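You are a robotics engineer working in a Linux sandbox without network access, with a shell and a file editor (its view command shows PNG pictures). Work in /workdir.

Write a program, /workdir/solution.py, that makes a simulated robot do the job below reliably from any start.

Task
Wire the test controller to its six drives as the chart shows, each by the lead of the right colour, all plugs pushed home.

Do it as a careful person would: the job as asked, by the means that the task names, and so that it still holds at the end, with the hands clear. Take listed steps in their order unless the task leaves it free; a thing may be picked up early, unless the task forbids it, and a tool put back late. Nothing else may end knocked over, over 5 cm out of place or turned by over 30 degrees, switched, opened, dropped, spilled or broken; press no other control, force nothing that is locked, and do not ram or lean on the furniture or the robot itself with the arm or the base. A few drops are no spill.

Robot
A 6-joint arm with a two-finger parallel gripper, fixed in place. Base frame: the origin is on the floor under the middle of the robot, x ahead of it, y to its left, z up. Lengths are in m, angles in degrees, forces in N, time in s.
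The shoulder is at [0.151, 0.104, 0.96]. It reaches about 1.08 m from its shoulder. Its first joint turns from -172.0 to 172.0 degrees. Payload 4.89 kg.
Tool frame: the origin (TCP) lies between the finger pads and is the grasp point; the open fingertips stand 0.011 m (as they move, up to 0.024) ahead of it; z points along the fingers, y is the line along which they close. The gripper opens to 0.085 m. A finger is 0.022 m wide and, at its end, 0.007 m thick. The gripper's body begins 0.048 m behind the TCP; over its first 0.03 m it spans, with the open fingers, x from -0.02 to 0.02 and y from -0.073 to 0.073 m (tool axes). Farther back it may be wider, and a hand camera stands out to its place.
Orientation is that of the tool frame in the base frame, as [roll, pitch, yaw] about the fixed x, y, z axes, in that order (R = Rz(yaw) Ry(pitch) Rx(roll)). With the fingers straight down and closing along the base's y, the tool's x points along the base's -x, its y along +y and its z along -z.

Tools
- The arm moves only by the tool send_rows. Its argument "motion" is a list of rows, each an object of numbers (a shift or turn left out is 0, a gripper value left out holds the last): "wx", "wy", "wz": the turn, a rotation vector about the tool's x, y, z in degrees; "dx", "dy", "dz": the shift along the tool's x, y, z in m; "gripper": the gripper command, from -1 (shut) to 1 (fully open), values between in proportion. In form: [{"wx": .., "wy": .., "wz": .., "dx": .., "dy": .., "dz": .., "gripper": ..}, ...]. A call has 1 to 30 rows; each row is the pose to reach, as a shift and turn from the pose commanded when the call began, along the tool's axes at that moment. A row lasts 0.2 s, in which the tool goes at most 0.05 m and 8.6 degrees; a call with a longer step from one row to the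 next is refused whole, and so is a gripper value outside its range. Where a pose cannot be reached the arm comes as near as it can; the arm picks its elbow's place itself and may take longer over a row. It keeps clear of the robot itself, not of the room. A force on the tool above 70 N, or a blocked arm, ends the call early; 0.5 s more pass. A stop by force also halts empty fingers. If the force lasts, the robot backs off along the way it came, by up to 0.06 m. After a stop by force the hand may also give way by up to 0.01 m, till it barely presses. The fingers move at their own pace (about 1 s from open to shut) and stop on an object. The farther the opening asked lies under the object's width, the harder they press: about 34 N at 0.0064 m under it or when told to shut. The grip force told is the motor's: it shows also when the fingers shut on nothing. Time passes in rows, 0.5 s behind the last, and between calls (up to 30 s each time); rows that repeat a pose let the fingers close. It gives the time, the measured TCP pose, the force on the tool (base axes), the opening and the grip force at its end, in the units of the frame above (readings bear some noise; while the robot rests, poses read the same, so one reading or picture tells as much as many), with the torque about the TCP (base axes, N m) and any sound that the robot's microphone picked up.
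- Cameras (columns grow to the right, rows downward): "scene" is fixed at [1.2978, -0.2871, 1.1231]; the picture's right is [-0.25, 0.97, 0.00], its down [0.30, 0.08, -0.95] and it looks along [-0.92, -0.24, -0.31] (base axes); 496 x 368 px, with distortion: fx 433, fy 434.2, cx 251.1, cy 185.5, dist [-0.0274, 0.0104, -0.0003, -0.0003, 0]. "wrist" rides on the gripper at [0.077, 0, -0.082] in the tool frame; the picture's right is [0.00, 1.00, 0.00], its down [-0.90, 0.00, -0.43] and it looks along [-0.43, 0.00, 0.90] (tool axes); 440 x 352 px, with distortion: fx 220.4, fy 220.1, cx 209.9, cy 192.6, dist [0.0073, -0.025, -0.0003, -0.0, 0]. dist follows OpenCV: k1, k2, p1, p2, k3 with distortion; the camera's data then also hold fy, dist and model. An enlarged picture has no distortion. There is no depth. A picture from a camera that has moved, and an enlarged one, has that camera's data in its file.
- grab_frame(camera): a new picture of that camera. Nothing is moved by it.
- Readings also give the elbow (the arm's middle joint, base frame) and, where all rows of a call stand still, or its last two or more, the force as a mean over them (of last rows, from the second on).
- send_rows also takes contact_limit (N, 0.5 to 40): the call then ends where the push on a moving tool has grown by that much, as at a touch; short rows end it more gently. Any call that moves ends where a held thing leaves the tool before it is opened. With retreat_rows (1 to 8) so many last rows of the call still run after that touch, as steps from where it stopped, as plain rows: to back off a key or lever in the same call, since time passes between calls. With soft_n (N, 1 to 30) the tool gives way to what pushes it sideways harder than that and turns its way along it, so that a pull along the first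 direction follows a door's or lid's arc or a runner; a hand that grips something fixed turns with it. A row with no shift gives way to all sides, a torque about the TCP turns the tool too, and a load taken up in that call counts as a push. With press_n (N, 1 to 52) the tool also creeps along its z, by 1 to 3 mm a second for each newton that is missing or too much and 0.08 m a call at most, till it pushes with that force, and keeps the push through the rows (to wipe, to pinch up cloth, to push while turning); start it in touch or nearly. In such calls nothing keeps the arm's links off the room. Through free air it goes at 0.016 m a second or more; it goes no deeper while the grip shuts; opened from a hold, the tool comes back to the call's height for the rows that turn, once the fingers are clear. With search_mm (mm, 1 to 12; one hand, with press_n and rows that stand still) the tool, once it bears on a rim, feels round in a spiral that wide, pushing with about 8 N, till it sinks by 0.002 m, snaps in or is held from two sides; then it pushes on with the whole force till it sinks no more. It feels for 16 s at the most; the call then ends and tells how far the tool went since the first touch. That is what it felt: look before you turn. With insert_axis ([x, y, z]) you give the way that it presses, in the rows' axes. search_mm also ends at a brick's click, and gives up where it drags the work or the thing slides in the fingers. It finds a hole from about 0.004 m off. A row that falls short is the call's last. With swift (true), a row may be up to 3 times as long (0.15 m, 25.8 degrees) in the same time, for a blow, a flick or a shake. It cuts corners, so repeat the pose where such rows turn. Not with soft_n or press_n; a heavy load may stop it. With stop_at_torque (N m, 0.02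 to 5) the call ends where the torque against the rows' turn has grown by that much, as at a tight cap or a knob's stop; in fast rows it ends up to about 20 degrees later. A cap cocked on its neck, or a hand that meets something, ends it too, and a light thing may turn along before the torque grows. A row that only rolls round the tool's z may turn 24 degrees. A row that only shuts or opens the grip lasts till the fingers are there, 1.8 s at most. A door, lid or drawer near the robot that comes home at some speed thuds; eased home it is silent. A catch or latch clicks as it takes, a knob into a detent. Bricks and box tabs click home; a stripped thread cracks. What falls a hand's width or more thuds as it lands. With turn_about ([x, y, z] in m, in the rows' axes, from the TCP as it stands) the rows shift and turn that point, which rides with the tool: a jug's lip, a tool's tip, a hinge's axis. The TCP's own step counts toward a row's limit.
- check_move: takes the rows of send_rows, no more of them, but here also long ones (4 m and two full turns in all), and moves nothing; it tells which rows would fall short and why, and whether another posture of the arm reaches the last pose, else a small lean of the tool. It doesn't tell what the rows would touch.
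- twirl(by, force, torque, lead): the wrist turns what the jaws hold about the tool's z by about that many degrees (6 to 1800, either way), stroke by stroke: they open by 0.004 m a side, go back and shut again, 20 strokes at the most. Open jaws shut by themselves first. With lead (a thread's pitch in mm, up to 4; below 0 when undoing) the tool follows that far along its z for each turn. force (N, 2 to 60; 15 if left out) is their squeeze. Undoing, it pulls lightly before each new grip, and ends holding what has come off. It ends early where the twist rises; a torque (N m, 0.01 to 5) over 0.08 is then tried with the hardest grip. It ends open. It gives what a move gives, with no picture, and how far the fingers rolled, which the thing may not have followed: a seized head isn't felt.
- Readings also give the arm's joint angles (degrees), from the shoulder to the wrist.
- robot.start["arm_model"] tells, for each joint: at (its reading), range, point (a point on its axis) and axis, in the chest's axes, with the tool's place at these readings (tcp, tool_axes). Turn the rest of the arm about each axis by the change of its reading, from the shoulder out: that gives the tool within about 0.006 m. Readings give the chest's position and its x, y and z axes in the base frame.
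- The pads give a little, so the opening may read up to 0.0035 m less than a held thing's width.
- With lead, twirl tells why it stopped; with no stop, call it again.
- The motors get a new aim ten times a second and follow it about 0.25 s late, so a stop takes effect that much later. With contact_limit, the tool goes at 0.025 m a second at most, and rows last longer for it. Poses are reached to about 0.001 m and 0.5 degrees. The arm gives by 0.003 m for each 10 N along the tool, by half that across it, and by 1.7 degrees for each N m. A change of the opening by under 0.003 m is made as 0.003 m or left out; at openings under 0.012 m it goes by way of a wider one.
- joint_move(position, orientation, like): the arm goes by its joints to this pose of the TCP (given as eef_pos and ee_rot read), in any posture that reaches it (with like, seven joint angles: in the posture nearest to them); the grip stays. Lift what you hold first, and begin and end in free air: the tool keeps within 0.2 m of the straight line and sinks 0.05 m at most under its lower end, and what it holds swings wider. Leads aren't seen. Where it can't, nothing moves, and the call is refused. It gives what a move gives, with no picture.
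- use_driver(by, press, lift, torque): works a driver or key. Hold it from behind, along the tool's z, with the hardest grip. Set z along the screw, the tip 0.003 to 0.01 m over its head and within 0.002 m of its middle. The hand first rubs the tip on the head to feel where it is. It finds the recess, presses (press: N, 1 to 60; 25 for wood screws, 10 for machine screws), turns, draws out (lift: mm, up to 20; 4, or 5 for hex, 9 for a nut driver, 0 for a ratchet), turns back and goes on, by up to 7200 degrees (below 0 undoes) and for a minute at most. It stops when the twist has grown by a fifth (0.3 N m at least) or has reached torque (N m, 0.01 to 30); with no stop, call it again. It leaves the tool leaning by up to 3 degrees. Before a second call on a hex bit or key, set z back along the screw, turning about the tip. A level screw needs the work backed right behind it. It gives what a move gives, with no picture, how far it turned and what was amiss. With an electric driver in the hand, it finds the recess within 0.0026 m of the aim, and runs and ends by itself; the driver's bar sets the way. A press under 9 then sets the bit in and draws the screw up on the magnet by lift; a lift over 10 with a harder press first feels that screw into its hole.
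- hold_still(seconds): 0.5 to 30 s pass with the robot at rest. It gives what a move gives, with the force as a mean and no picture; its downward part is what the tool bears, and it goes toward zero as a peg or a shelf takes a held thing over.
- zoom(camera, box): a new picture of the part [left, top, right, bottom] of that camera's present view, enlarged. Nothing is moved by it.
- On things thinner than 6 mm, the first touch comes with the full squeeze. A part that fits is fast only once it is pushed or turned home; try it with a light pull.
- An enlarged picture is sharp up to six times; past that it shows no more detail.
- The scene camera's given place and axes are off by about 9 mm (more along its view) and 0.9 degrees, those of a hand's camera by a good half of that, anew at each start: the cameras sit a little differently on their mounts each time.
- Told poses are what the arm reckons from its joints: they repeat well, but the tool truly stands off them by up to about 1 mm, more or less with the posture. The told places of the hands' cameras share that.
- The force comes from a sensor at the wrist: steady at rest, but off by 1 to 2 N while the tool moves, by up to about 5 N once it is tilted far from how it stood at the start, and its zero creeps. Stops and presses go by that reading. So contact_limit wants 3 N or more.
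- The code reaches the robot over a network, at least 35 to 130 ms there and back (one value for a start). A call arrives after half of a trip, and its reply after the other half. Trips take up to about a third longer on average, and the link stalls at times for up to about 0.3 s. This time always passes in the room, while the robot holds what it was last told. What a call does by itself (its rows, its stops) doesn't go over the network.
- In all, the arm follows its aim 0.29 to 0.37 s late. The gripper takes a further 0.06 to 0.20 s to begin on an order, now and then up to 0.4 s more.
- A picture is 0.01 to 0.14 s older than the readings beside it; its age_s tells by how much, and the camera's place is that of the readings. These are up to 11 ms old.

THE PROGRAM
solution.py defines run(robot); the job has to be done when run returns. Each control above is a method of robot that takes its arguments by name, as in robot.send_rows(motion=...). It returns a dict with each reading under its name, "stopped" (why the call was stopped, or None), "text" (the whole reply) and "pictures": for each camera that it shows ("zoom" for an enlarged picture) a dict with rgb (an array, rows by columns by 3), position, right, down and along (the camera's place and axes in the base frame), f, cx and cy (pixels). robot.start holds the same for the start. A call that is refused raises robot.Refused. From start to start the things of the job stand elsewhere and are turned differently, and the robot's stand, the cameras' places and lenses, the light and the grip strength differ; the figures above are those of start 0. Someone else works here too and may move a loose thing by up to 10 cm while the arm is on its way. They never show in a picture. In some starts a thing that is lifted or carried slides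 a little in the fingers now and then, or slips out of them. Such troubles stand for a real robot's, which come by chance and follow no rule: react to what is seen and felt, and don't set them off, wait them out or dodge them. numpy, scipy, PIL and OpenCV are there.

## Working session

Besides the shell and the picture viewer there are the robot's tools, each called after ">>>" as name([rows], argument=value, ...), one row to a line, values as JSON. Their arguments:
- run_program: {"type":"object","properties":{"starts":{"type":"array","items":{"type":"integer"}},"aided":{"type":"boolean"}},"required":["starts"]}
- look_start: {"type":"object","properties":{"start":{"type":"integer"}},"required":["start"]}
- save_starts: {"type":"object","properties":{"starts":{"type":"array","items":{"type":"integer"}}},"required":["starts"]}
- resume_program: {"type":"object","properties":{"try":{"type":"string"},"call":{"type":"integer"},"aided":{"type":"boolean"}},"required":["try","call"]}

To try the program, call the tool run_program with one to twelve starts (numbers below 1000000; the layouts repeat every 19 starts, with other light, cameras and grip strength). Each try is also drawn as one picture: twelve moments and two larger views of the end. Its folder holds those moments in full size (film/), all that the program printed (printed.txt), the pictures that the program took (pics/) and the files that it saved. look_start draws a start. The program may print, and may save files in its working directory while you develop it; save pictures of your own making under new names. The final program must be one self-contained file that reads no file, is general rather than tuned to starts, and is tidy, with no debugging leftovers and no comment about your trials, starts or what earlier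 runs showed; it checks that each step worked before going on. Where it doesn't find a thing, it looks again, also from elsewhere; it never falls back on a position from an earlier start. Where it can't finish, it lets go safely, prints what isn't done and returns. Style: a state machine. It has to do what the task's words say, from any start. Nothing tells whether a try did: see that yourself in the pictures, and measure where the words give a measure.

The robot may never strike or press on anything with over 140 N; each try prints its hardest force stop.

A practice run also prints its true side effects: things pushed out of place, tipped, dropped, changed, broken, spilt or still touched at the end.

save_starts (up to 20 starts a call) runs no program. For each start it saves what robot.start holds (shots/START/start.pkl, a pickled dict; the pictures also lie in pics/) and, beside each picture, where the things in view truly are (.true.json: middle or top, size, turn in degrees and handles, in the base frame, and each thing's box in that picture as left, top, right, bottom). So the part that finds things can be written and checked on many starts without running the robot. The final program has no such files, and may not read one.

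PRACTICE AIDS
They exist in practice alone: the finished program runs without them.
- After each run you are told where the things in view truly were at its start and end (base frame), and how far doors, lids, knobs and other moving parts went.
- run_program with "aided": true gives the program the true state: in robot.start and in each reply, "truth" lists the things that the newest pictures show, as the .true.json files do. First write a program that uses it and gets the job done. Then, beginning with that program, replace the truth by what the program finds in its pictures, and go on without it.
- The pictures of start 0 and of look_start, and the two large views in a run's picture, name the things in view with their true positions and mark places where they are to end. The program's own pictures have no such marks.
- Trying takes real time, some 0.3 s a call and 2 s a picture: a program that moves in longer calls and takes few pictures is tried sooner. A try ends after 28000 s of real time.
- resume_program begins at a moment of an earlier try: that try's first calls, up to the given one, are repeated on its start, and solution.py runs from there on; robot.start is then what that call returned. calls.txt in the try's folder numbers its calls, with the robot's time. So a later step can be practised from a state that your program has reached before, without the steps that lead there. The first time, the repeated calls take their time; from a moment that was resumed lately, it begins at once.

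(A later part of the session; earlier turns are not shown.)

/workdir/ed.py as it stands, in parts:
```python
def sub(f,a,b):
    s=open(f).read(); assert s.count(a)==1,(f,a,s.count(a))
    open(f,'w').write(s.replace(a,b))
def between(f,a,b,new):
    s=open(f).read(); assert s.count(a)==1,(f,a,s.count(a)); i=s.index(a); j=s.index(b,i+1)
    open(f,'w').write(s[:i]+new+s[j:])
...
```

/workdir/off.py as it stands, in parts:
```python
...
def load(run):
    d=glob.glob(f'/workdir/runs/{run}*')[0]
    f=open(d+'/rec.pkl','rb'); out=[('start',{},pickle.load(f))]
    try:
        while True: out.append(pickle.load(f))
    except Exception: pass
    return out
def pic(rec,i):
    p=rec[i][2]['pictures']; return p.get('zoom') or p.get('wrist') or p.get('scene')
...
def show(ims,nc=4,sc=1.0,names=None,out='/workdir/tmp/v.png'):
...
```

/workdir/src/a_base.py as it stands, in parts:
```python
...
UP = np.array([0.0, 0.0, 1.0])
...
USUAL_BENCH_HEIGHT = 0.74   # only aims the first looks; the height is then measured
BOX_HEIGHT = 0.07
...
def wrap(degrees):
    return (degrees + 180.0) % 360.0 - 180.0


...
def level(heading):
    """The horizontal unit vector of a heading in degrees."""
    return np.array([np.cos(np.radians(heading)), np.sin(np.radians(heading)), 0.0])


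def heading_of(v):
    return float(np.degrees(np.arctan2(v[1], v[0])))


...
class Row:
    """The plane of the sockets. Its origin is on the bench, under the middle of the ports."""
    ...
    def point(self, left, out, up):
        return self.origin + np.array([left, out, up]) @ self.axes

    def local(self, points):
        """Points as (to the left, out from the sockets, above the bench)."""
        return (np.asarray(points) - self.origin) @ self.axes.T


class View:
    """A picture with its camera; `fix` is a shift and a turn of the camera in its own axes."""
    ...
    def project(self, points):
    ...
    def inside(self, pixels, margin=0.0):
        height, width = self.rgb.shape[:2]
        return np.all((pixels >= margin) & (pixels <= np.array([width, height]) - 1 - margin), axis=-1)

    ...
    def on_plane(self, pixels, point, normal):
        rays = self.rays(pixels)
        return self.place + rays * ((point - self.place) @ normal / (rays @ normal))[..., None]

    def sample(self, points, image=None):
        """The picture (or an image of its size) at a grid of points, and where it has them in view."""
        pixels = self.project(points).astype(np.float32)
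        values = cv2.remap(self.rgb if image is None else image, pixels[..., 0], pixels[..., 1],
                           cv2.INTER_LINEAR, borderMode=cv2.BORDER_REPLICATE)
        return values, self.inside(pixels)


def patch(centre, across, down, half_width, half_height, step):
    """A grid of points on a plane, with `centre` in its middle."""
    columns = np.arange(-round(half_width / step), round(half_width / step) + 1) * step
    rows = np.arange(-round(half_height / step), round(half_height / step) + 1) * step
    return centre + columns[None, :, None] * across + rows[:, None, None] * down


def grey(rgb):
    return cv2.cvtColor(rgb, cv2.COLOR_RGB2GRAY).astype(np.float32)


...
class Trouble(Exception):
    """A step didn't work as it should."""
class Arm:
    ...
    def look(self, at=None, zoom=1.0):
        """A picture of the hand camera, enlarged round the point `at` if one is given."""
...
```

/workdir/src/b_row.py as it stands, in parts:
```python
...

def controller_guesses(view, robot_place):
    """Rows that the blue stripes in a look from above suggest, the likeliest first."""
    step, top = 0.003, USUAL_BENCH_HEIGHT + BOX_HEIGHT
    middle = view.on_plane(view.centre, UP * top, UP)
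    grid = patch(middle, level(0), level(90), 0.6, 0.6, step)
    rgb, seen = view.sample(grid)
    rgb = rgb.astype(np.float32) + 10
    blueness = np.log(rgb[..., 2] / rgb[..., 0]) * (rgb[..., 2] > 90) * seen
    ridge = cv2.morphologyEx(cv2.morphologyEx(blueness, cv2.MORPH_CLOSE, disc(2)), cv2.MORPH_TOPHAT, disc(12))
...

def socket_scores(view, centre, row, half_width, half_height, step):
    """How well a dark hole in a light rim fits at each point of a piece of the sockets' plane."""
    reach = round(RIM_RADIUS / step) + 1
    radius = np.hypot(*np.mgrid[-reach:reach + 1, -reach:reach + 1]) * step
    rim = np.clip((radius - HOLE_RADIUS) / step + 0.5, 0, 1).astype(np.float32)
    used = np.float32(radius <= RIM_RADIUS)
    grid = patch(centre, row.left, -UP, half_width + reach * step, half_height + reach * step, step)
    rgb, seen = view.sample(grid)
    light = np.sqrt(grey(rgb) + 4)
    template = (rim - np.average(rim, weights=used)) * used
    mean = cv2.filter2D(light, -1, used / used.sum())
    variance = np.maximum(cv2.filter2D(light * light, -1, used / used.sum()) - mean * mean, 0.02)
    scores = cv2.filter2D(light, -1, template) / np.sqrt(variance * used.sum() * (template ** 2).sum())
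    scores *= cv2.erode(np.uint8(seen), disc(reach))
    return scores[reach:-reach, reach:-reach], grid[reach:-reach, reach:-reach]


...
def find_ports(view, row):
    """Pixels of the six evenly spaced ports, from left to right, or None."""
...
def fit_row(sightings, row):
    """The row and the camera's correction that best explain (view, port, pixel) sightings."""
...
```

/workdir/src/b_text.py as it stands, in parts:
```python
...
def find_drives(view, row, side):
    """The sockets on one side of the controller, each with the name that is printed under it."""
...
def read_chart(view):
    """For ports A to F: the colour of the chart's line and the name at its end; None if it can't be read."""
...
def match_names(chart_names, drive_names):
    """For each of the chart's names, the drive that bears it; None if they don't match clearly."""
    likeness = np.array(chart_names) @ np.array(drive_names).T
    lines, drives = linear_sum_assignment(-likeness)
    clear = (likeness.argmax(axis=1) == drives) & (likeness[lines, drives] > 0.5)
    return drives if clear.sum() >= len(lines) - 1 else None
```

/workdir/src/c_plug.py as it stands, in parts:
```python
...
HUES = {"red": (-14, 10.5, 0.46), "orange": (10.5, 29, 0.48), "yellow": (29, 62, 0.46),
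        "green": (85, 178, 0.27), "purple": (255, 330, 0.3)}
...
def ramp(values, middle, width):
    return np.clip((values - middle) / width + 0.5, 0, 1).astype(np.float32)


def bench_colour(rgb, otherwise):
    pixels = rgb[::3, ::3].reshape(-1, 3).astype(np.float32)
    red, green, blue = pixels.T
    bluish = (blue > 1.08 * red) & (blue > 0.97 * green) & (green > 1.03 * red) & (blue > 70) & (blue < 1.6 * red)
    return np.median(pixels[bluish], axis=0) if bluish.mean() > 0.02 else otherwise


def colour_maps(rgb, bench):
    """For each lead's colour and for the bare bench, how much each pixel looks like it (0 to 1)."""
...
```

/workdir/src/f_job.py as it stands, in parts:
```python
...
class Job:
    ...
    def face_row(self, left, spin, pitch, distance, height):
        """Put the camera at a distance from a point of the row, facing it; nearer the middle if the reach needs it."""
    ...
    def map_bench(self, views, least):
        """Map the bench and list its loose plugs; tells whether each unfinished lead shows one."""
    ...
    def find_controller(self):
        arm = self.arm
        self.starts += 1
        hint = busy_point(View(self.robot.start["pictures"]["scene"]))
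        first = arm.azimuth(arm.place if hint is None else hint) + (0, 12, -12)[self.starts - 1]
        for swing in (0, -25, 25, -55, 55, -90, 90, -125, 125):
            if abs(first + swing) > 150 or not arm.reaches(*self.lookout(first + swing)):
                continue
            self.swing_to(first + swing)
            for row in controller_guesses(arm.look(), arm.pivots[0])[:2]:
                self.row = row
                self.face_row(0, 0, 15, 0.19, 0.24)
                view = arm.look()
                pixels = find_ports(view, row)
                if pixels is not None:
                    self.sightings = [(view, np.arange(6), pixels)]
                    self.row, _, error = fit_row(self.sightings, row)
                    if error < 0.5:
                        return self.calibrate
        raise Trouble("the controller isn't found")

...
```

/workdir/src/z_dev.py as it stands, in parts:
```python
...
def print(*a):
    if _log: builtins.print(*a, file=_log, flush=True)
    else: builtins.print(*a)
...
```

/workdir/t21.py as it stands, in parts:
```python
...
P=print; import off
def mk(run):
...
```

View /workdir/tmp/v.png

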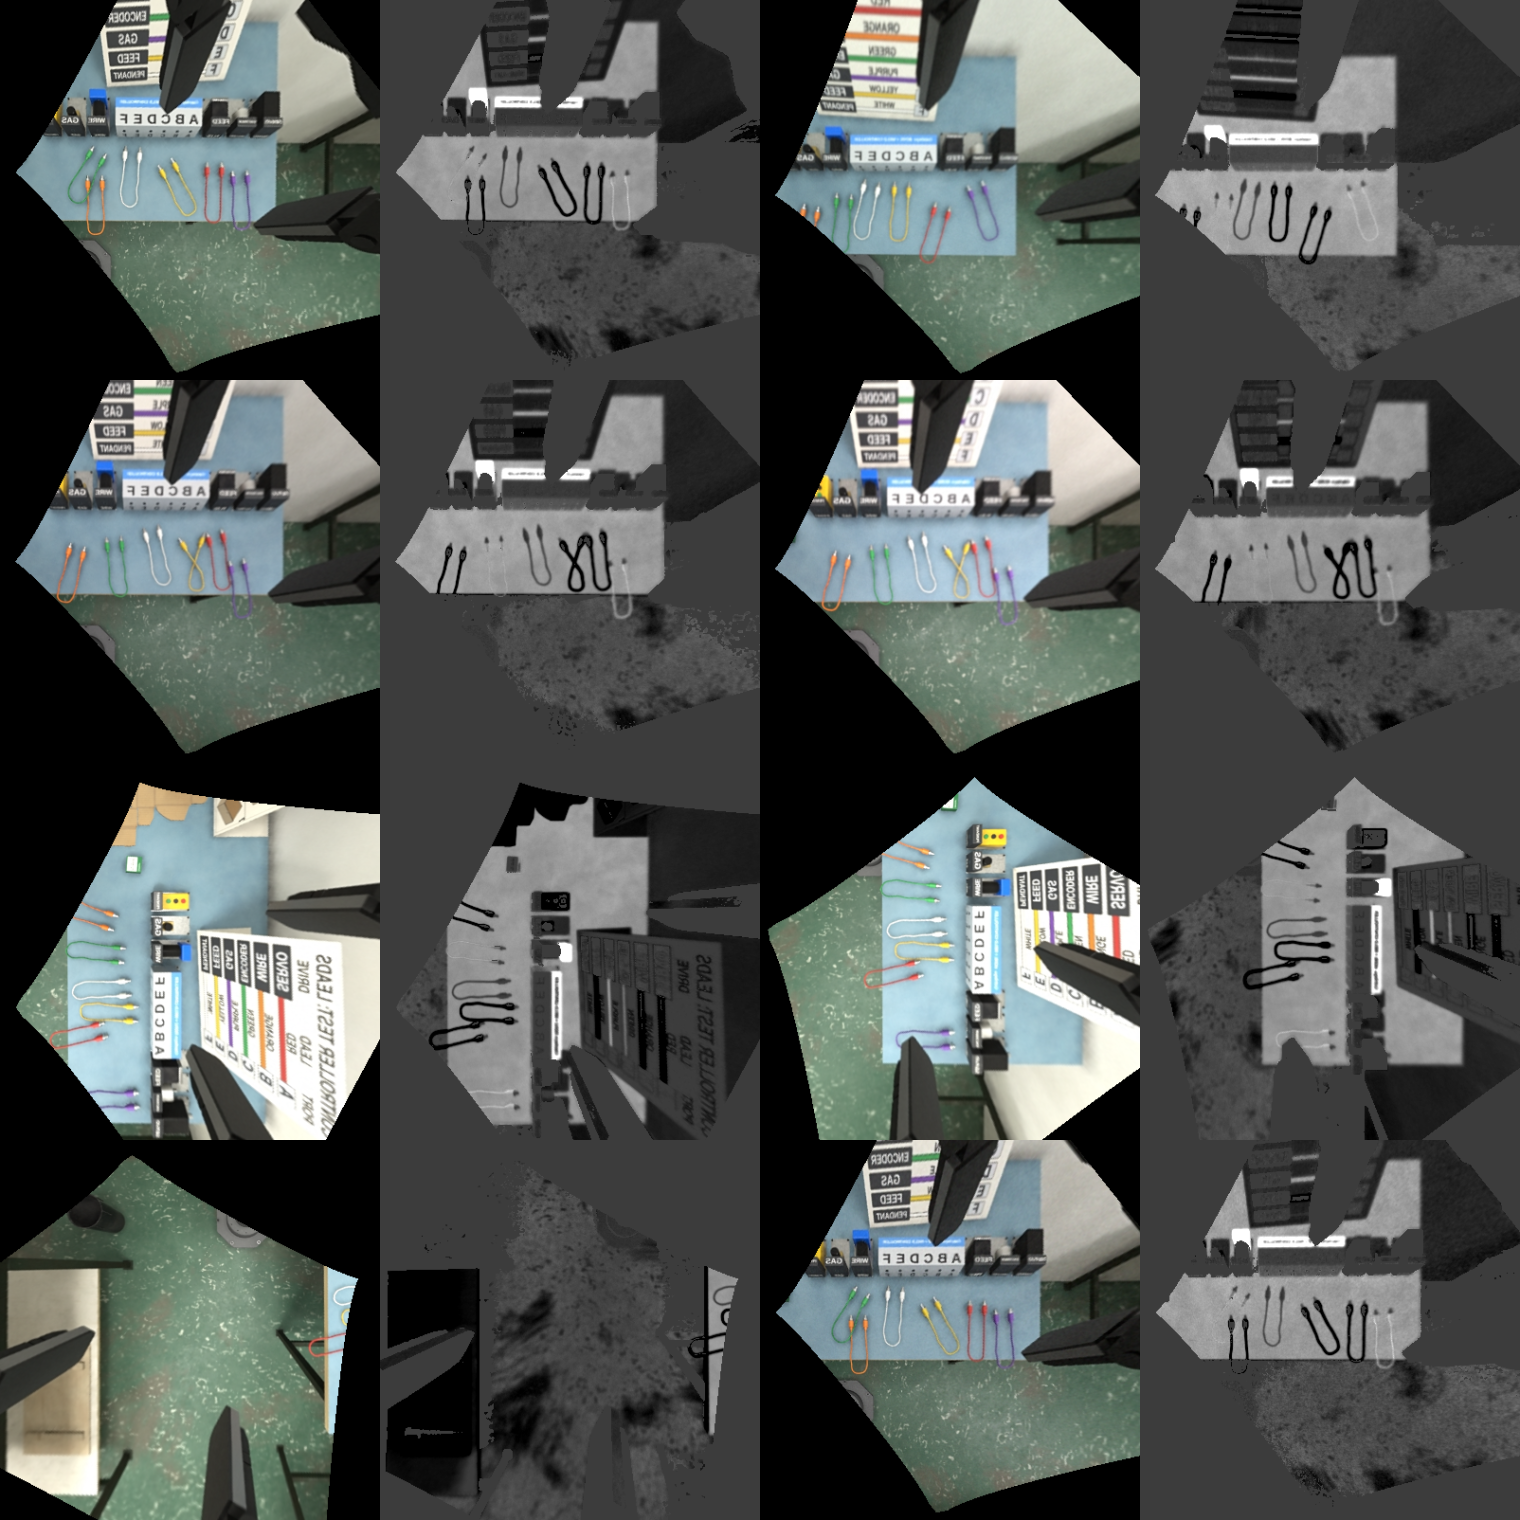

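```bash
cd /workdir; cat ed.py; python3 - <<'EOF'
from ed import *
between(B,'def controller_guesses','def socket_scores','''def spot_controller(view, robot_place):
    """The row that a look from above suggests, or None: a blue stripe behind light lettering, between dark drives."""
    step = 0.005
    middle = view.on_plane(view.centre, UP * (USUAL_BENCH_HEIGHT + BOX_HEIGHT), UP)
    rgb = cv2.GaussianBlur(view.rgb, (0, 0), 1.0).astype(np.float32) + 10
    tones = np.dstack([np.clip(np.log(rgb[..., 2] / rgb[..., 0]), 0, 0.7) * (rgb[..., 2] > 90), np.log(grey(rgb))])

    def band(image, left, back, width, depth):
        mean = cv2.blur(image, (round(width / step) | 1, round(depth / step) | 1))
        return np.roll(mean, (-round(back / step), -round(left / step)), axis=(0, 1))

    best, best_score = None, 0.0
    for heading in heading_of(middle - robot_place) + np.arange(-90, 91, 3):
        grid = patch(middle, level(heading + 90), level(heading), 0.7, 0.7, step)
        image, seen = view.sample(grid, tones)
        stripe, lettering = band(image, 0, 0.07, 0.27, 0.03), band(image, 0, 0.025, 0.27, 0.04)
        drives = np.maximum(*(band(image[..., 1], left, 0.04, 0.16, 0.06) for left in (0.23, -0.23)))
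        scores = (np.maximum(stripe[..., 0] - lettering[..., 0], 0) * np.clip(lettering[..., 1] - drives, 0, 0.6)
                  * (band(np.float32(seen), 0, 0.045, 0.36, 0.09) > 0.97))
        if scores.max() > best_score:
            best_score, best = scores.max(), Row(grid.reshape(-1, 3)[scores.argmax()] - BOX_HEIGHT * UP, heading)
    return best, best_score


''')
EOF
cat > cg.py <<'EOF'
from ov import *
import time
D=pickle.load(open('tmp/cg.pkl','rb'))
for gain in map(float,sys.argv[1:]):
  T=[];Fa=[];t0=time.time()
  for run,i,p,(o,h) in D:
    p=dict(p); p['rgb']=np.uint8(np.clip(p['rgb']*gain,0,255)); v=View(p); row=Row(o,h)
    ends=v.project(np.array([row.point(l,-0.07,0.07) for l in (-0.14,0.14)]))
    vis=v.inside(ends,2).all()
    x,s=spot_controller(v,np.array([0.151,0.104,0.96]))
    ok=x is not None and np.linalg.norm((x.origin-o)[:2])<0.06 and abs(wrap(x.heading-h))<10
    if ok: T.append((s,*row.local(x.origin)[:2],wrap(x.heading-h)))
    else: print(run,i,'vis',vis,round(s,3),x and (row.local(x.origin),wrap(x.heading-h)))
  T=np.array(T); print('gain',gain,len(T),'scores',np.sort(T[:,0])[:8],'err',T[:,1:].min(0),T[:,1:].max(0),(time.time()-t0)/len(D))
EOF
python3 cg.py 1 1.3 0.6
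```

```text
def sub(f,a,b):
    s=open(f).read(); assert s.count(a)==1,(f,a,s.count(a))
    open(f,'w').write(s.replace(a,b))
def between(f,a,b,new):
    s=open(f).read(); assert s.count(a)==1,(f,a,s.count(a)); i=s.index(a); j=s.index(b,i+1)
    open(f,'w').write(s[:i]+new+s[j:])
A='src/a_base.py'; B='src/b_row.py'; C='src/c_plug.py'; D='src/d_bench.py'; E='src/e_plan.py'; F='src/f_job.py'
020_start501 4 vis False 0.021 (array([-0.6561, -0.3196, -0.0005]), np.float64(72.04254742308598))
020_start501 10 vis False 0.017 (array([-1.0317, -0.3741, -0.0005]), np.float64(-122.23489456559531))
020_start501 12 vis False 0.112 (array([ 0.0027, -0.0104, -0.0005]), np.float64(-177.81755510566035))
020_start501 15 vis False 0.047 (array([-1.2262,  0.3283, -0.0005]), np.float64(9.499366154719695))
020_start501 20 vis False 0.133 (array([ 0.0554,  1.4239, -0.0005]), np.float64(-169.22582815345805))
gain 1.0 48 scores [0.1715 0.1737 0.1845 0.185  0.1962 0.2004 0.2091 0.2161] err [-0.0456 -0.017  -1.7266] [0.0059 0.0105 2.3899] 0.6601242794180816
020_start501 4 vis False 0.01 (array([-0.5044, -0.2212, -0.0005]), np.float64(33.042547423086006))
020_start501 10 vis False 0.016 (array([-1.0737,  0.028 , -0.0005]), np.float64(-98.23489456559531))
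020_start501 12 vis False 0.106 (array([-0.0021, -0.0156, -0.0005]), np.float64(-177.81755510566035))
020_start501 15 vis False 0.048 (array([-1.2262,  0.3283, -0.0005]), np.float64(9.499366154719695))
020_start501 20 vis False 0.035 (array([ 0.0554,  1.4239, -0.0005]), np.float64(-169.22582815345805))
gain 1.3 48 scores [0.0689 0.0852 0.0859 0.0869 0.0947 0.1001 0.1036 0.1094] err [-0.0404 -0.017  -9.823 ] [0.01   0.0108 2.4806] 0.6767114963171617
020_start501 4 vis False 0.02 (array([-0.6561, -0.3196, -0.0005]), np.float64(72.04254742308598))
020_start501 10 vis False 0.016 (array([-1.0779,  0.0337, -0.0005]), np.float64(-98.23489456559531))
020_start501 12 vis False 0.109 (array([ 0.0179, -0.0148, -0.0005]), np.float64(-177.81755510566035))
020_start501 15 vis False 0.043 (array([-1.2311,  0.3275, -0.0005]), np.float64(9.499366154719695))
020_start501 20 vis False 0.123 (array([ 0.0554,  1.4239, -0.0005]), np.float64(-169.22582815345805))
gain 0.6 48 scores [0.1619 0.1665 0.1767 0.1788 0.1857 0.1918 0.2036 0.2061] err [-0.0406 -0.017  -1.9438] [0.0059 0.0105 2.3899] 0.48024144712484107
```

```bash
cd /workdir; python3 - <<'EOF'
from ed import *
sub(B,'''        scores = (np.maximum(stripe[..., 0] - lettering[..., 0], 0) * np.clip(lettering[..., 1] - drives, 0, 0.6)
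                  * (band(np.float32(seen), 0, 0.045, 0.36, 0.09) > 0.97))
''','''        scores = (np.maximum(stripe[..., 0] - lettering[..., 0], 0)
                  * np.clip(np.minimum(stripe, lettering)[..., 1] - drives, 0, 0.5)
                  * (band(np.float32(seen), 0, 0.045, 0.36, 0.09) > 0.97) * ((grid - robot_place) @ level(heading) > 0.1))
''')
EOF
python3 cg.py 1 1.3 0.6
```

```text
020_start501 4 vis False 0.009 (array([-0.6204, -0.2216, -0.0005]), np.float64(54.042547423086006))
020_start501 10 vis False 0.014 (array([-0.6325,  0.1157, -0.0005]), np.float64(-17.23489456559531))
020_start501 12 vis False 0.019 (array([ 0.536 ,  0.9671, -0.0005]), np.float64(167.18244489433965))
020_start501 15 vis False 0.022 (array([-1.0173,  0.122 , -0.0005]), np.float64(-137.5006338452803))
020_start501 20 vis False 0.11 (array([ 0.0594,  1.4297, -0.0005]), np.float64(-169.22582815345805))
gain 1.0 48 scores [0.1068 0.121  0.1436 0.1537 0.1582 0.1614 0.1635 0.1743] err [-0.0456 -0.017  -1.7266] [0.0059 0.0202 5.4806] 0.6606488722675251
011_start7 2 vis True 0.075 (array([ 0.3355, -0.6748,  0.0005]), np.float64(62.480556861081425))
015_start204 2 vis True 0.119 (array([ 0.3013, -0.4951, -0.0003]), np.float64(45.183006312679595))
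019_start399 2 vis True 0.165 (array([-0.0879, -0.0016, -0.0002]), np.float64(1.2734011003927606))
020_start496 2 vis True 0.064 (array([ 0.1298, -0.2564, -0.0002]), np.float64(97.19464601030188))
020_start501 4 vis False 0.009 (array([-0.5044, -0.2212, -0.0005]), np.float64(33.042547423086006))
020_start501 10 vis False 0.013 (array([-0.6961, -0.0736, -0.0005]), np.float64(24.76510543440469))
020_start501 12 vis False 0.017 (array([ 0.0425,  0.1239, -0.0005]), np.float64(11.182444894339653))
020_start501 15 vis False 0.023 (array([-1.0005,  0.1454, -0.0005]), np.float64(-143.5006338452803))
020_start501 20 vis False 0.034 (array([ 0.0546,  1.4178, -0.0005]), np.float64(-172.22582815345805))
gain 1.3 44 scores [0.0681 0.0781 0.0791 0.087  0.0906 0.0977 0.1023 0.1134] err [-0.0406 -0.017  -6.823 ] [0.0059 0.0058 3.4281] 0.7035201315609914
020_start501 4 vis False 0.008 (array([-0.6204, -0.2216, -0.0005]), np.float64(54.042547423086006))
020_start501 10 vis False 0.014 (array([-0.6325,  0.1157, -0.0005]), np.float64(-17.23489456559531))
020_start501 12 vis False 0.019 (array([ 0.536 ,  0.9671, -0.0005]), np.float64(167.18244489433965))
020_start501 15 vis False 0.02 (array([-1.0005,  0.1454, -0.0005]), np.float64(-143.5006338452803))
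020_start501 20 vis False 0.107 (array([ 0.0594,  1.4297, -0.0005]), np.float64(-169.22582815345805))
gain 0.6 48 scores [0.0969 0.1156 0.1298 0.1487 0.149  0.1512 0.1606 0.1696] err [-0.0531 -0.017  -1.9438] [0.0059 0.0202 6.183 ] 0.6976739550536534
```

```bash
cd /workdir; python3 - <<'EOF'
from ed import *
between(B,'        stripe, lettering = band(','        if scores.max() > best_score','''        stripe, lettering = band(image, 0, 0.07, 0.27, 0.03), band(image, 0, 0.025, 0.27, 0.04)
        bench = band(image, 0, -0.1, 0.4, 0.08)
        drives = np.maximum(*(band(image, left, 0.04, 0.16, 0.06) for left in (0.23, -0.23)))
        in_view = band(np.float32(seen), 0, 0.045, 0.36, 0.09) > 0.97
        scores = (np.maximum(stripe - lettering, 0)[..., 0] * np.clip((bench - lettering)[..., 0] / 0.12, 0, 1)
                  * np.clip((lettering - drives)[..., 1], 0, 0.6) * in_view * ((grid - robot_place) @ level(heading) > 0.1))
''')
EOF
python3 cg.py 1 1.3 0.6
```

```text
020_start501 4 vis False 0.007 (array([-0.4223, -0.0802, -0.0005]), np.float64(9.042547423086006))
020_start501 10 vis False 0.014 (array([-0.6325,  0.1157, -0.0005]), np.float64(-17.23489456559531))
020_start501 12 vis False 0.007 (array([ 0.0917,  0.018 , -0.0005]), np.float64(2.1824448943396533))
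020_start501 15 vis False 0.017 (array([-0.999 ,  0.1287, -0.0005]), np.float64(-146.5006338452803))
020_start501 20 vis False 0.004 (array([ 0.2889,  0.3563, -0.0005]), np.float64(163.77417184654195))
gain 1.0 48 scores [0.1715 0.1737 0.1845 0.185  0.1962 0.2004 0.2091 0.2161] err [-0.0456 -0.017  -1.7266] [0.0059 0.0105 2.3899] 0.7694427832117621
020_start501 4 vis False 0.002 (array([-0.5975,  0.1162, -0.0005]), np.float64(-23.957452576913994))
020_start501 10 vis False 0.004 (array([-0.631 ,  0.1205, -0.0005]), np.float64(-17.23489456559531))
020_start501 12 vis False 0.005 (array([-0.2706,  0.2052, -0.0005]), np.float64(86.18244489433965))
020_start501 15 vis False 0.016 (array([-0.999 ,  0.1287, -0.0005]), np.float64(-146.5006338452803))
020_start501 20 vis False 0.002 (array([ 0.2889,  0.3563, -0.0005]), np.float64(163.77417184654195))
gain 1.3 48 scores [0.0375 0.0487 0.0672 0.0869 0.0947 0.0966 0.0979 0.1094] err [-0.0404 -0.017  -9.823 ] [0.01   0.0108 2.4806] 0.7689218611087439
020_start501 4 vis False 0.006 (array([-0.4223, -0.0802, -0.0005]), np.float64(9.042547423086006))
020_start501 10 vis False 0.014 (array([-0.6325,  0.1157, -0.0005]), np.float64(-17.23489456559531))
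020_start501 12 vis False 0.007 (array([ 0.0917,  0.018 , -0.0005]), np.float64(2.1824448943396533))
020_start501 15 vis False 0.017 (array([-1.0032,  0.1259, -0.0005]), np.float64(-146.5006338452803))
020_start501 20 vis False 0.0 (array([-0.1056,  0.5345, -0.0005]), np.float64(145.77417184654195))
gain 0.6 48 scores [0.1619 0.1665 0.1728 0.1767 0.1788 0.1857 0.1861 0.1918] err [-0.0406 -0.012  -1.9438] [0.0271 0.0105 2.3899] 0.729117105591972
```

```bash
cd /workdir; python3 - <<'EOF'
from ed import *
sub(B,'best, best_score = None, 0.0\n    for heading in heading_of(middle','best, best_score = None, 0.035\n    for heading in heading_of(middle')
sub(B,'    return best, best_score\n','    return best\n')
between(F,'            for row in controller_guesses(','        raise Trouble("the controller isn\'t found")','''            self.row = spot_controller(arm.look(), arm.pivots[0])
            if self.row is None:
                continue
            self.face_row(0, 0, 15, 0.19, 0.24)
            view = arm.look()
            pixels = find_ports(view, self.row)
            if pixels is not None:
                self.sightings = [(view, np.arange(6), pixels)]
                self.row, _, error = fit_row(self.sightings, self.row)
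                if error < 0.5:
                    return self.calibrate
''')
EOF
cat hue.py; cat t21.py | head -50
```

```text
from ov import *
LEFT=dict(zip(("red","orange","green","purple","yellow","white"),zip(PORT_OFFSETS,(0.37,-0.2,0.285,-0.285,0.2,-0.37))))
data=[]
for d in sorted(glob.glob('runs/01[5-9]*')+glob.glob('runs/02*')):
    run=d[5:]
    try: r=load(run); row,fix=calib(run); S=surveys(run)
    except Exception as e: continue
    bench=bench_colour(pic(r,S[0][0])['rgb'],None)
    n=0; seen=set(); B=[]
    for l in open(d+'/log.txt'):
        m=re.match(r'   #(\d+) zoom',l)
        if m: n=int(m.group(1))
        if l.startswith('state'): state=l.split()[1]
        if l.startswith('  chose'): colour=l.split()[1]
        if l.startswith('  plug') and state=='inspect' and n<450:
            a=np.array(list(map(float,re.findall(r'-?\d+\.?\d*(?:e-?\d+)?',l))))
            if a[6]<0.75: continue
            v=View(pic(r,n),fix); c=row.point(*a[:3]); ax=a[3:6]
            pts=patch(c+0.004*UP,ax,unit(np.cross(UP,ax)),0.009,0.006,0.001)
            b=bench_colour(v.rgb,bench); B.append(b)
            data.append((run,n,colour,v.sample(pts)[0].reshape(-1,3),b))
    print(run,bench,np.max(B,0),np.min(B,0))
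pickle.dump(data,open('tmp/hue.pkl','wb'))
# offline replay of 'choose' on recorded surveys
from ov import *
import builtins,time
P=print; import off
def mk(run):
    r=load(run); row,fix=calib(run); S=surveys(run)
    class R:
        start=r[0][2]
        Refused=KeyError
    job=Job(R); job.row=row; job.arm.fix=fix; job.bench=bench_colour(pic(r,S[0][0])['rgb'],None); job.spots=spots_on_bench(job.arm,row)
    for name,o,colour,left in zip("ABCDEF",PORT_OFFSETS,("red","orange","green","purple","yellow","white"),(0.37,-0.2,0.285,-0.285,0.2,-0.37)):
        job.sockets+=[Socket("port "+name,row.point(o,0,PORT_HEIGHT),colour),Socket("the drive for port "+name,row.point(left,0,PORT_HEIGHT),colour)]
    return r,row,fix,S,job
def setup(job,r,s,fix):
    views=[View(pic(r,i),fix) for i in s[:2]]
    job.colour=job.plug=job.socket=job.landing=job.grasp=job.spotted=None
    for k in job.sockets: k.filled=False
    job.freeings.clear()
    job.map_bench(views,0.6)
    for k in job.sockets: k.filled=job.overview.shows(k.seated_plug(job.row))>0.35
    job.map_bench(views,0.6); job.doubtful=[]
if __name__=='__main__':
  from multiprocessing import Pool
  def work(run):
    out=[]
    r,row,fix,S,job=mk(run)
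    off.print=lambda *a: None
    for k,s in enumerate(S[:20]):
        setup(job,r,s,fix)
        for p in job.on_bench():
            if len(job.open_ends(p.colour))==2 and job.overview.dangles(p,job.loose,job.edges): out.append(f'{run} {s[1]} dangles {p.colour} {row.local(p.centre)}')
            if len(job.open_ends(p.colour))==1 and job.overview.passes_under(p,[c for c in COLOURS if not job.open_ends(c)],[o for o in job.loose if o is not p]): out.append(f'{run} {s[1]} trapped {p.colour}')
        if k==0:
            job.choose()
            if job.socket is None and job.plug is not None: out.append(f'{run} aside {job.colour} {row.local(job.plug.centre)} -> {row.local(job.resting_place(job.plug,job.plug,SET_ASIDE_OUT)[1])}')
    return out
  runs=[d[5:] for pre in sys.argv[1:] for d in sorted(glob.glob(f'runs/{pre}*'))]
  with Pool(os.cpu_count()) as p:
    for o in p.map(work,runs):
        for l in o: P(l)
```

```bash
cd /workdir; cat > hue2.py <<'EOF'
from ov import *
data=pickle.load(open('tmp/hue.pkl','rb'))
for gain in (1,1.15,1.3):
  for colour in ('red','orange','yellow','white','green','purple'):
    H=[];G=[];S=[]
    for run,n,c,px,b in data:
        if c!=colour or (b*gain).max()>262: continue
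        p=np.clip(px*gain,0,255); bb=np.clip(b*gain,0,255); rel=np.float32(p/bb)
        h,s,v=cv2.cvtColor(rel[None],cv2.COLOR_RGB2HSV)[0].T; h=(h+25)%360-25
        cl=p[:,0]>=248
        if cl.mean()>0.3: H.append((bb[0],np.median(h[cl]),np.median(rel[cl,1]),np.median(s[cl]),np.percentile(rel[cl,1],10),np.percentile(rel[cl,1],90)))
    if H:
        H=np.array(H); print(gain,colour,len(H),'benchR',np.percentile(H[:,0],[0,50,100]).round(),'hue',np.percentile(H[:,1],[0,5,50,95,100]).round(),'relG',np.percentile(H[:,2],[0,5,50,95,100]).round(2),'sat',np.percentile(H[:,3],[0,5,50]).round(2))
EOF
python3 hue2.py
```

```text
1 red 15 benchR [134. 154. 183.] hue [4. 4. 4. 5. 5.] relG [0.45 0.46 0.6  0.69 0.74] sat [0.64 0.66 0.69]
1 orange 33 benchR [111. 134. 186.] hue [18. 19. 21. 27. 32.] relG [0.85 0.87 1.   1.14 1.2 ] sat [0.65 0.67 0.74]
1 yellow 26 benchR [115. 140. 181.] hue [36. 37. 40. 46. 48.] relG [1.17 1.25 1.38 1.53 1.67] sat [0.62 0.64 0.74]
1 white 29 benchR [111. 129. 179.] hue [ 5.  9. 18. 21. 21.] relG [1.18 1.27 1.62 1.8  1.85] sat [0.16 0.17 0.25]
1.15 red 39 benchR [136. 154. 204.] hue [3. 3. 4. 5. 5.] relG [0.43 0.44 0.54 0.7  0.74] sat [0.63 0.65 0.7 ]
1.15 orange 63 benchR [107. 135. 198.] hue [19. 19. 23. 31. 33.] relG [0.83 0.85 0.96 1.08 1.16] sat [0.61 0.68 0.78]
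1.15 yellow 57 benchR [120. 143. 201.] hue [35. 36. 42. 46. 49.] relG [1.09 1.2  1.38 1.5  1.61] sat [0.63 0.65 0.79]
1.15 white 67 benchR [108. 133. 206.] hue [ 5.  8. 17. 21. 22.] relG [1.03 1.21 1.56 1.78 1.88] sat [0.16 0.18 0.25]
1.3 red 65 benchR [127. 161. 212.] hue [3. 3. 4. 5. 6.] relG [0.42 0.44 0.51 0.63 0.76] sat [0.64 0.66 0.71]
1.3 orange 75 benchR [116. 146. 213.] hue [19. 20. 25. 36. 40.] relG [0.8  0.82 0.92 1.05 1.15] sat [0.56 0.65 0.79]
1.3 yellow 62 benchR [117. 156. 203.] hue [37. 38. 44. 47. 48.] relG [1.05 1.1  1.3  1.44 1.53] sat [0.59 0.63 0.79]
1.3 white 70 benchR [122. 150. 207.] hue [ 5.  8. 17. 21. 22.] relG [1.05 1.16 1.4  1.62 1.8 ] sat [0.16 0.18 0.25]
1.3 purple 1 benchR [205. 205. 205.] hue [329. 329. 329. 329. 329.] relG [0.84 0.84 0.84 0.84 0.84] sat [0.32 0.32 0.32]
```

```bash
cd /workdir; python3 - <<'EOF'
from ed import *
between(C,'def colour_maps(rgb, bench):','    _, saturation, value = cv2.split(cv2.cvtColor(cv2.GaussianBlur(relative','''def colour_maps(rgb, bench):
    """For each lead's colour and for the bare bench, how much each pixel looks like it (0 to 1).

    In an overexposed picture, orange looks yellowish where its red is clipped, and white is hardly brighter
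    than the bench.
    """
    bench = np.float32(bench_colour(rgb, bench))
    relative = cv2.GaussianBlur(rgb.astype(np.float32), (0, 0), 0.5) / bench
    hue, saturation, value = cv2.split(cv2.cvtColor(relative, cv2.COLOR_RGB2HSV))
    hue = (hue + 25) % 360 - 25
    clipped = (ndimage.maximum_filter(rgb[..., 0], 3) >= 248) & (hue > 25)
    hue = np.where(clipped, np.maximum(hue - np.interp(bench[0], [140, 205], [1, 11]), 25), hue)
    maps = {name: ramp(saturation, least, 0.18) * ramp(value, 0.3, 0.2) * ((hue > low) & (hue <= high))
            for name, (low, high, least) in HUES.items()}
    neutral = ramp(relative[..., 0] / np.maximum(relative[..., 2], 0.01), 1.1, 0.08) * ramp(-saturation, -0.4, 0.08)
    maps["white"] = neutral * ramp(relative[..., 1], min(1.05, 0.85 * 255 / bench[1]), 0.35) * (hue < 70)
''')
EOF
cat > ex.py <<'EOF'
# first survey under synthetic gain: are the 12 plugs found at the same places with the same colours?
from t21 import *
import off
from multiprocessing import Pool
def work(run):
    off.print=lambda *a: None
    r,row,fix,S,job=mk(run); b0=job.bench.copy(); out=[]; ref=None
    for target in (None,232,246):
        g=1 if target is None else target/b0[1]
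        views=[]
        for i in S[0][:2]:
            p=dict(pic(r,i)); p['rgb']=np.uint8(np.clip(p['rgb']*g,0,255)); views.append(View(p,fix))
        job.bench=np.clip(b0*g,0,255); job.map_bench(views,0.6)
        if ref is None: ref=job.loose; out.append(f'{run} {b0} n={len(ref)} min {min(p.score for p in ref):.2f}'); continue
        lost=[p.colour for p in ref if not any(q.colour==p.colour and np.linalg.norm(q.centre-p.centre)<0.008 and q.axis@p.axis>0.8 for q in job.loose)]
        extra=[p.colour for p in job.loose if not any(q.colour==p.colour and np.linalg.norm(q.centre-p.centre)<0.008 for q in ref)]
        out.append(f'| {target}: lost {lost} extra {extra} min {min(p.score for p in job.loose):.2f}')
    return ' '.join(out)
runs=[d[5:] for pre in sys.argv[1:] for d in sorted(glob.glob(f'runs/{pre}*'))]
with Pool(2) as p:
    for o in p.imap(work,runs): P(o)
EOF
time python3 ex.py 019 020
```

```text
019_start399 [134. 164. 178.] n=12 min 0.97 | 232: lost [] extra [] min 0.91 | 246: lost [] extra [] min 0.87
019_start401 [137. 162. 176.] n=12 min 0.95 | 232: lost [] extra [] min 0.90 | 246: lost [] extra [] min 0.83
019_start402 [140. 168. 188.] n=12 min 0.95 | 232: lost [] extra [] min 0.75 | 246: lost ['yellow', 'yellow', 'white', 'white'] extra [] min 0.65
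019_start403 [167. 193. 200.] n=12 min 0.97 | 232: lost [] extra [] min 0.84 | 246: lost [] extra [] min 0.81
019_start408 [131. 157. 170.] n=12 min 0.97 | 232: lost [] extra [] min 0.95 | 246: lost [] extra [] min 0.87
019_start410 [175. 203. 208.] n=12 min 0.96 | 232: lost [] extra [] min 0.88 | 246: lost [] extra [] min 0.85
019_start412 [129. 157. 169.] n=12 min 0.95 | 232: lost [] extra [] min 0.92 | 246: lost [] extra [] min 0.75
019_start416 [130. 158. 169.] n=12 min 0.97 | 232: lost [] extra [] min 0.93 | 246: lost [] extra [] min 0.78
020_start496 [169. 195. 212.] n=12 min 0.94 | 232: lost [] extra [] min 0.90 | 246: lost [] extra [] min 0.85
020_start501 [194. 232. 244.] n=12 min 0.93 | 232: lost [] extra [] min 0.93 | 246: lost [] extra [] min 0.78
020_start502 [143. 171. 190.] n=12 min 0.97 | 232: lost [] extra [] min 0.92 | 246: lost [] extra [] min 0.85
020_start505 [124. 147. 162.] n=12 min 0.97 | 232: lost [] extra [] min 0.91 | 246: lost [] extra [] min 0.86
020_start506 [126. 146. 150.] n=12 min 0.98 | 232: lost [] extra [] min 0.94 | 246: lost [] extra [] min 0.89
020_start508 [127. 153. 165.] n=12 min 0.96 | 232: lost [] extra [] min 0.95 | 246: lost [] extra [] min 0.90
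020_start509 [127. 147. 155.] n=12 min 0.64 | 232: lost [] extra [] min 0.63 | 246: lost [] extra [] min 0.61
020_start510 [152. 179. 201.] n=12 min 0.91 | 232: lost [] extra [] min 0.85 | 246: lost [] extra [] min 0.68
020_start511 [125. 157. 166.] n=12 min 0.97 | 232: lost [] extra [] min 0.95 | 246: lost [] extra [] min 0.76
020_start512 [127. 152. 157.] n=12 min 0.98 | 232: lost [] extra [] min 0.89 | 246: lost [] extra [] min 0.87
real	1m3.503s
user	2m1.596s
sys	0m2.325s
```

```bash
cd /workdir; cat > ex2.py <<'EOF'
from t21 import *
import off
from multiprocessing import Pool
def states(run):
    d=glob.glob(f'/workdir/runs/{run}*')[0]; out={}
    for l in open(d+'/log.txt'):
        if l.startswith('state'): s=l.split()[1]
        m=re.match(r'   #(\d+) (zoom|grab)',l)
        if m: out.setdefault(s,[]).append(int(m.group(1)))
    return out
def work(run):
    r,row,fix,S,job=mk(run); b0=job.bench.copy(); out=[f'{run} {b0}']; st=states(run)
    for target in (110,None,232,246):
        g=1 if target is None else target/b0[1]
        def V(i):
            p=dict(pic(r,i)); p['rgb']=np.uint8(np.clip(p['rgb']*g,0,255)); return View(p,fix)
        ports=find_ports(V(st['find_controller'][-1]),row) is not None
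        dr=find_drives(V(st['read_drives'][0]),row,1)+find_drives(V(st['read_drives'][-1]),row,-1)
        ch=read_chart(V(st['read_wiring'][-1]))
        m=None if ch is None or len(dr)!=6 else match_names(ch[1],[n for _,n in dr])
        ok=ports and ch is not None and ch[0]==['red','orange','green','purple','yellow','white'] and m is not None and list(m)==[0,3,1,4,2,5]
        out.append(f'| {target} '+('ok' if ok else f'ports {ports} drives {len(dr)} {ch and ch[0]} {m}'))
    return ' '.join(out)
runs=[d[5:] for pre in sys.argv[1:] for d in sorted(glob.glob(f'runs/{pre}*'))]
with Pool(2) as p:
    for o in p.imap(work,runs): P(o)
EOF
time python3 ex2.py 018 019 020
```

```text
018_start305 [119. 149. 171.] | 110 ok | None ok | 232 ports True drives 6 ['red', 'orange', 'green', 'purple', 'yellow', 'white'] None | 246 ports True drives 6 ['red', 'orange', 'green', 'purple', 'yellow', 'white'] None
018_start308 [145. 169. 186.] | 110 ok | None ok | 232 ok | 246 ok
018_start309 [110. 133. 140.] | 110 ok | None ok | 232 ok | 246 ok
018_start310 [138. 169. 180.] | 110 ok | None ok | 232 ports True drives 6 ['red', 'orange', 'green', 'purple', 'yellow', 'white'] None | 246 ports True drives 6 ['red', 'orange', 'green', 'purple', 'yellow', 'white'] None
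018_start312 [179. 209. 221.] | 110 ok | None ok | 232 ok | 246 ok
018_start314 [163. 194. 204.] | 110 ok | None ok | 232 ok | 246 ok
018_start316 [135. 164. 188.] | 110 ok | None ok | 232 ok | 246 ok
018_start321 [160. 189. 198.] | 110 ok | None ok | 232 ok | 246 ok
019_start399 [134. 164. 178.] | 110 ok | None ok | 232 ok | 246 ok
019_start401 [137. 162. 176.] | 110 ok | None ok | 232 ok | 246 ok
019_start402 [140. 168. 188.] | 110 ok | None ok | 232 ok | 246 ok
019_start403 [167. 193. 200.] | 110 ok | None ok | 232 ok | 246 ok
019_start408 [131. 157. 170.] | 110 ok | None ok | 232 ok | 246 ok
019_start410 [175. 203. 208.] | 110 ok | None ok | 232 ok | 246 ok
019_start412 [129. 157. 169.] | 110 ok | None ok | 232 ok | 246 ok
019_start416 [130. 158. 169.] | 110 ok | None ok | 232 ok | 246 ok
020_start496 [169. 195. 212.] | 110 ok | None ok | 232 ok | 246 ok
020_start501 [194. 232. 244.] | 110 ok | None ok | 232 ok | 246 ok
020_start502 [143. 171. 190.] | 110 ok | None ok | 232 ports True drives 6 None None | 246 ok
020_start505 [124. 147. 162.] | 110 ok | None ok | 232 ok | 246 ok
020_start506 [126. 146. 150.] | 110 ok | None ok | 232 ok | 246 ok
020_start508 [127. 153. 165.] | 110 ok | None ok | 232 ok | 246 ok
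020_start509 [127. 147. 155.] | 110 ok | None ok | 232 ok | 246 ok
020_start510 [152. 179. 201.] | 110 ok | None ok | 232 ok | 246 ok
020_start511 [125. 157. 166.] | 110 ok | None ok | 232 ok | 246 ok
020_start512 [127. 152. 157.] | 110 ok | None ok | 232 ok | 246 ok
real	0m28.273s
user	0m51.625s
sys	0m2.315s
```

```bash
cd /workdir; cat > ex3.py <<'EOF'
from t21 import *
src=open('ex2.py').read(); exec(src[src.index('def states'):src.index('def work')])
ims=[];W=[]
for run in ('018_start305','018_start310','020_start502'):
    r,row,fix,S,job=mk(run); b0=job.bench.copy(); st=states(run)
    for target in (None,232):
        g=1 if target is None else target/b0[1]
        def V(i):
            p=dict(pic(r,i)); p['rgb']=np.uint8(np.clip(p['rgb']*g,0,255)); return View(p,fix)
        dr=find_drives(V(st['read_drives'][0]),row,1)+find_drives(V(st['read_drives'][-1]),row,-1)
        ch=read_chart(V(st['read_wiring'][-1]))
        if ch:
            P(run,target); P((np.array(ch[1])@np.array([n for _,n in dr]).T)[:,[0,3,1,4,2,5]].round(2))
            w=np.hstack([np.vstack([n.reshape(16,80) for n in ch[1]]),np.vstack([dr[k][1].reshape(16,80) for k in [0,3,1,4,2,5]])])*2000+100
        else: w=np.zeros((96,160))
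        ims+=[V(st['read_wiring'][-1]).rgb[::-1,::-1],V(st['read_drives'][0]).rgb[::-1,::-1],V(st['read_drives'][-1]).rgb[::-1,::-1],w]
show(ims,4,0.72)
EOF
python3 ex3.py
```

```text
018_start305 None
[[ 0.91  0.3  -0.08  0.15  0.15  0.08]
 [ 0.21  0.95  0.06  0.09  0.12  0.07]
 [-0.01  0.02  0.83  0.18  0.08  0.09]
 [ 0.12  0.03  0.08  0.97  0.08 -0.01]
 [ 0.18  0.04  0.15  0.09  0.97 -0.03]
 [ 0.06  0.04  0.22  0.    0.05  0.85]]
018_start305 232
[[ 0.95  0.28  0.05  0.2   0.2   0.17]
 [ 0.    0.    0.    0.    0.    0.  ]
 [ 0.05  0.07  0.72  0.21  0.06  0.11]
 [ 0.16  0.08  0.12  0.95 -0.02  0.05]
 [ 0.    0.    0.    0.    0.    0.  ]
 [ 0.2   0.13  0.27  0.09  0.05  0.94]]
018_start310 None
[[ 0.92  0.28 -0.02  0.15  0.08  0.2 ]
 [ 0.24  0.93  0.11  0.14  0.15  0.2 ]
 [ 0.    0.04  0.87  0.16  0.13  0.18]
 [ 0.15  0.1   0.16  0.96  0.06  0.07]
 [ 0.17  0.02  0.21  0.18  0.9  -0.05]
 [ 0.13  0.05  0.19  0.05  0.08  0.8 ]]
018_start310 232
[[-0.08  0.01  0.16 -0.11  0.01 -0.02]
 [ 0.    0.    0.    0.    0.    0.  ]
 [ 0.07  0.1   0.85  0.21  0.13  0.18]
 [ 0.21  0.11  0.16  0.97  0.08  0.1 ]
 [ 0.17  0.12  0.21  0.08  0.93 -0.04]
 [ 0.19  0.16  0.25  0.08  0.05  0.88]]
020_start502 None
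[[ 0.92  0.23 -0.12  0.09  0.21  0.04]
 [ 0.23  0.95 -0.02  0.02  0.17 -0.  ]
 [-0.   -0.03  0.72  0.08  0.1   0.03]
 [ 0.07  0.03  0.16  0.94  0.15 -0.02]
 [ 0.2   0.15  0.16  0.05  0.98  0.01]
 [ 0.03  0.04  0.11 -0.    0.05  0.88]]
```

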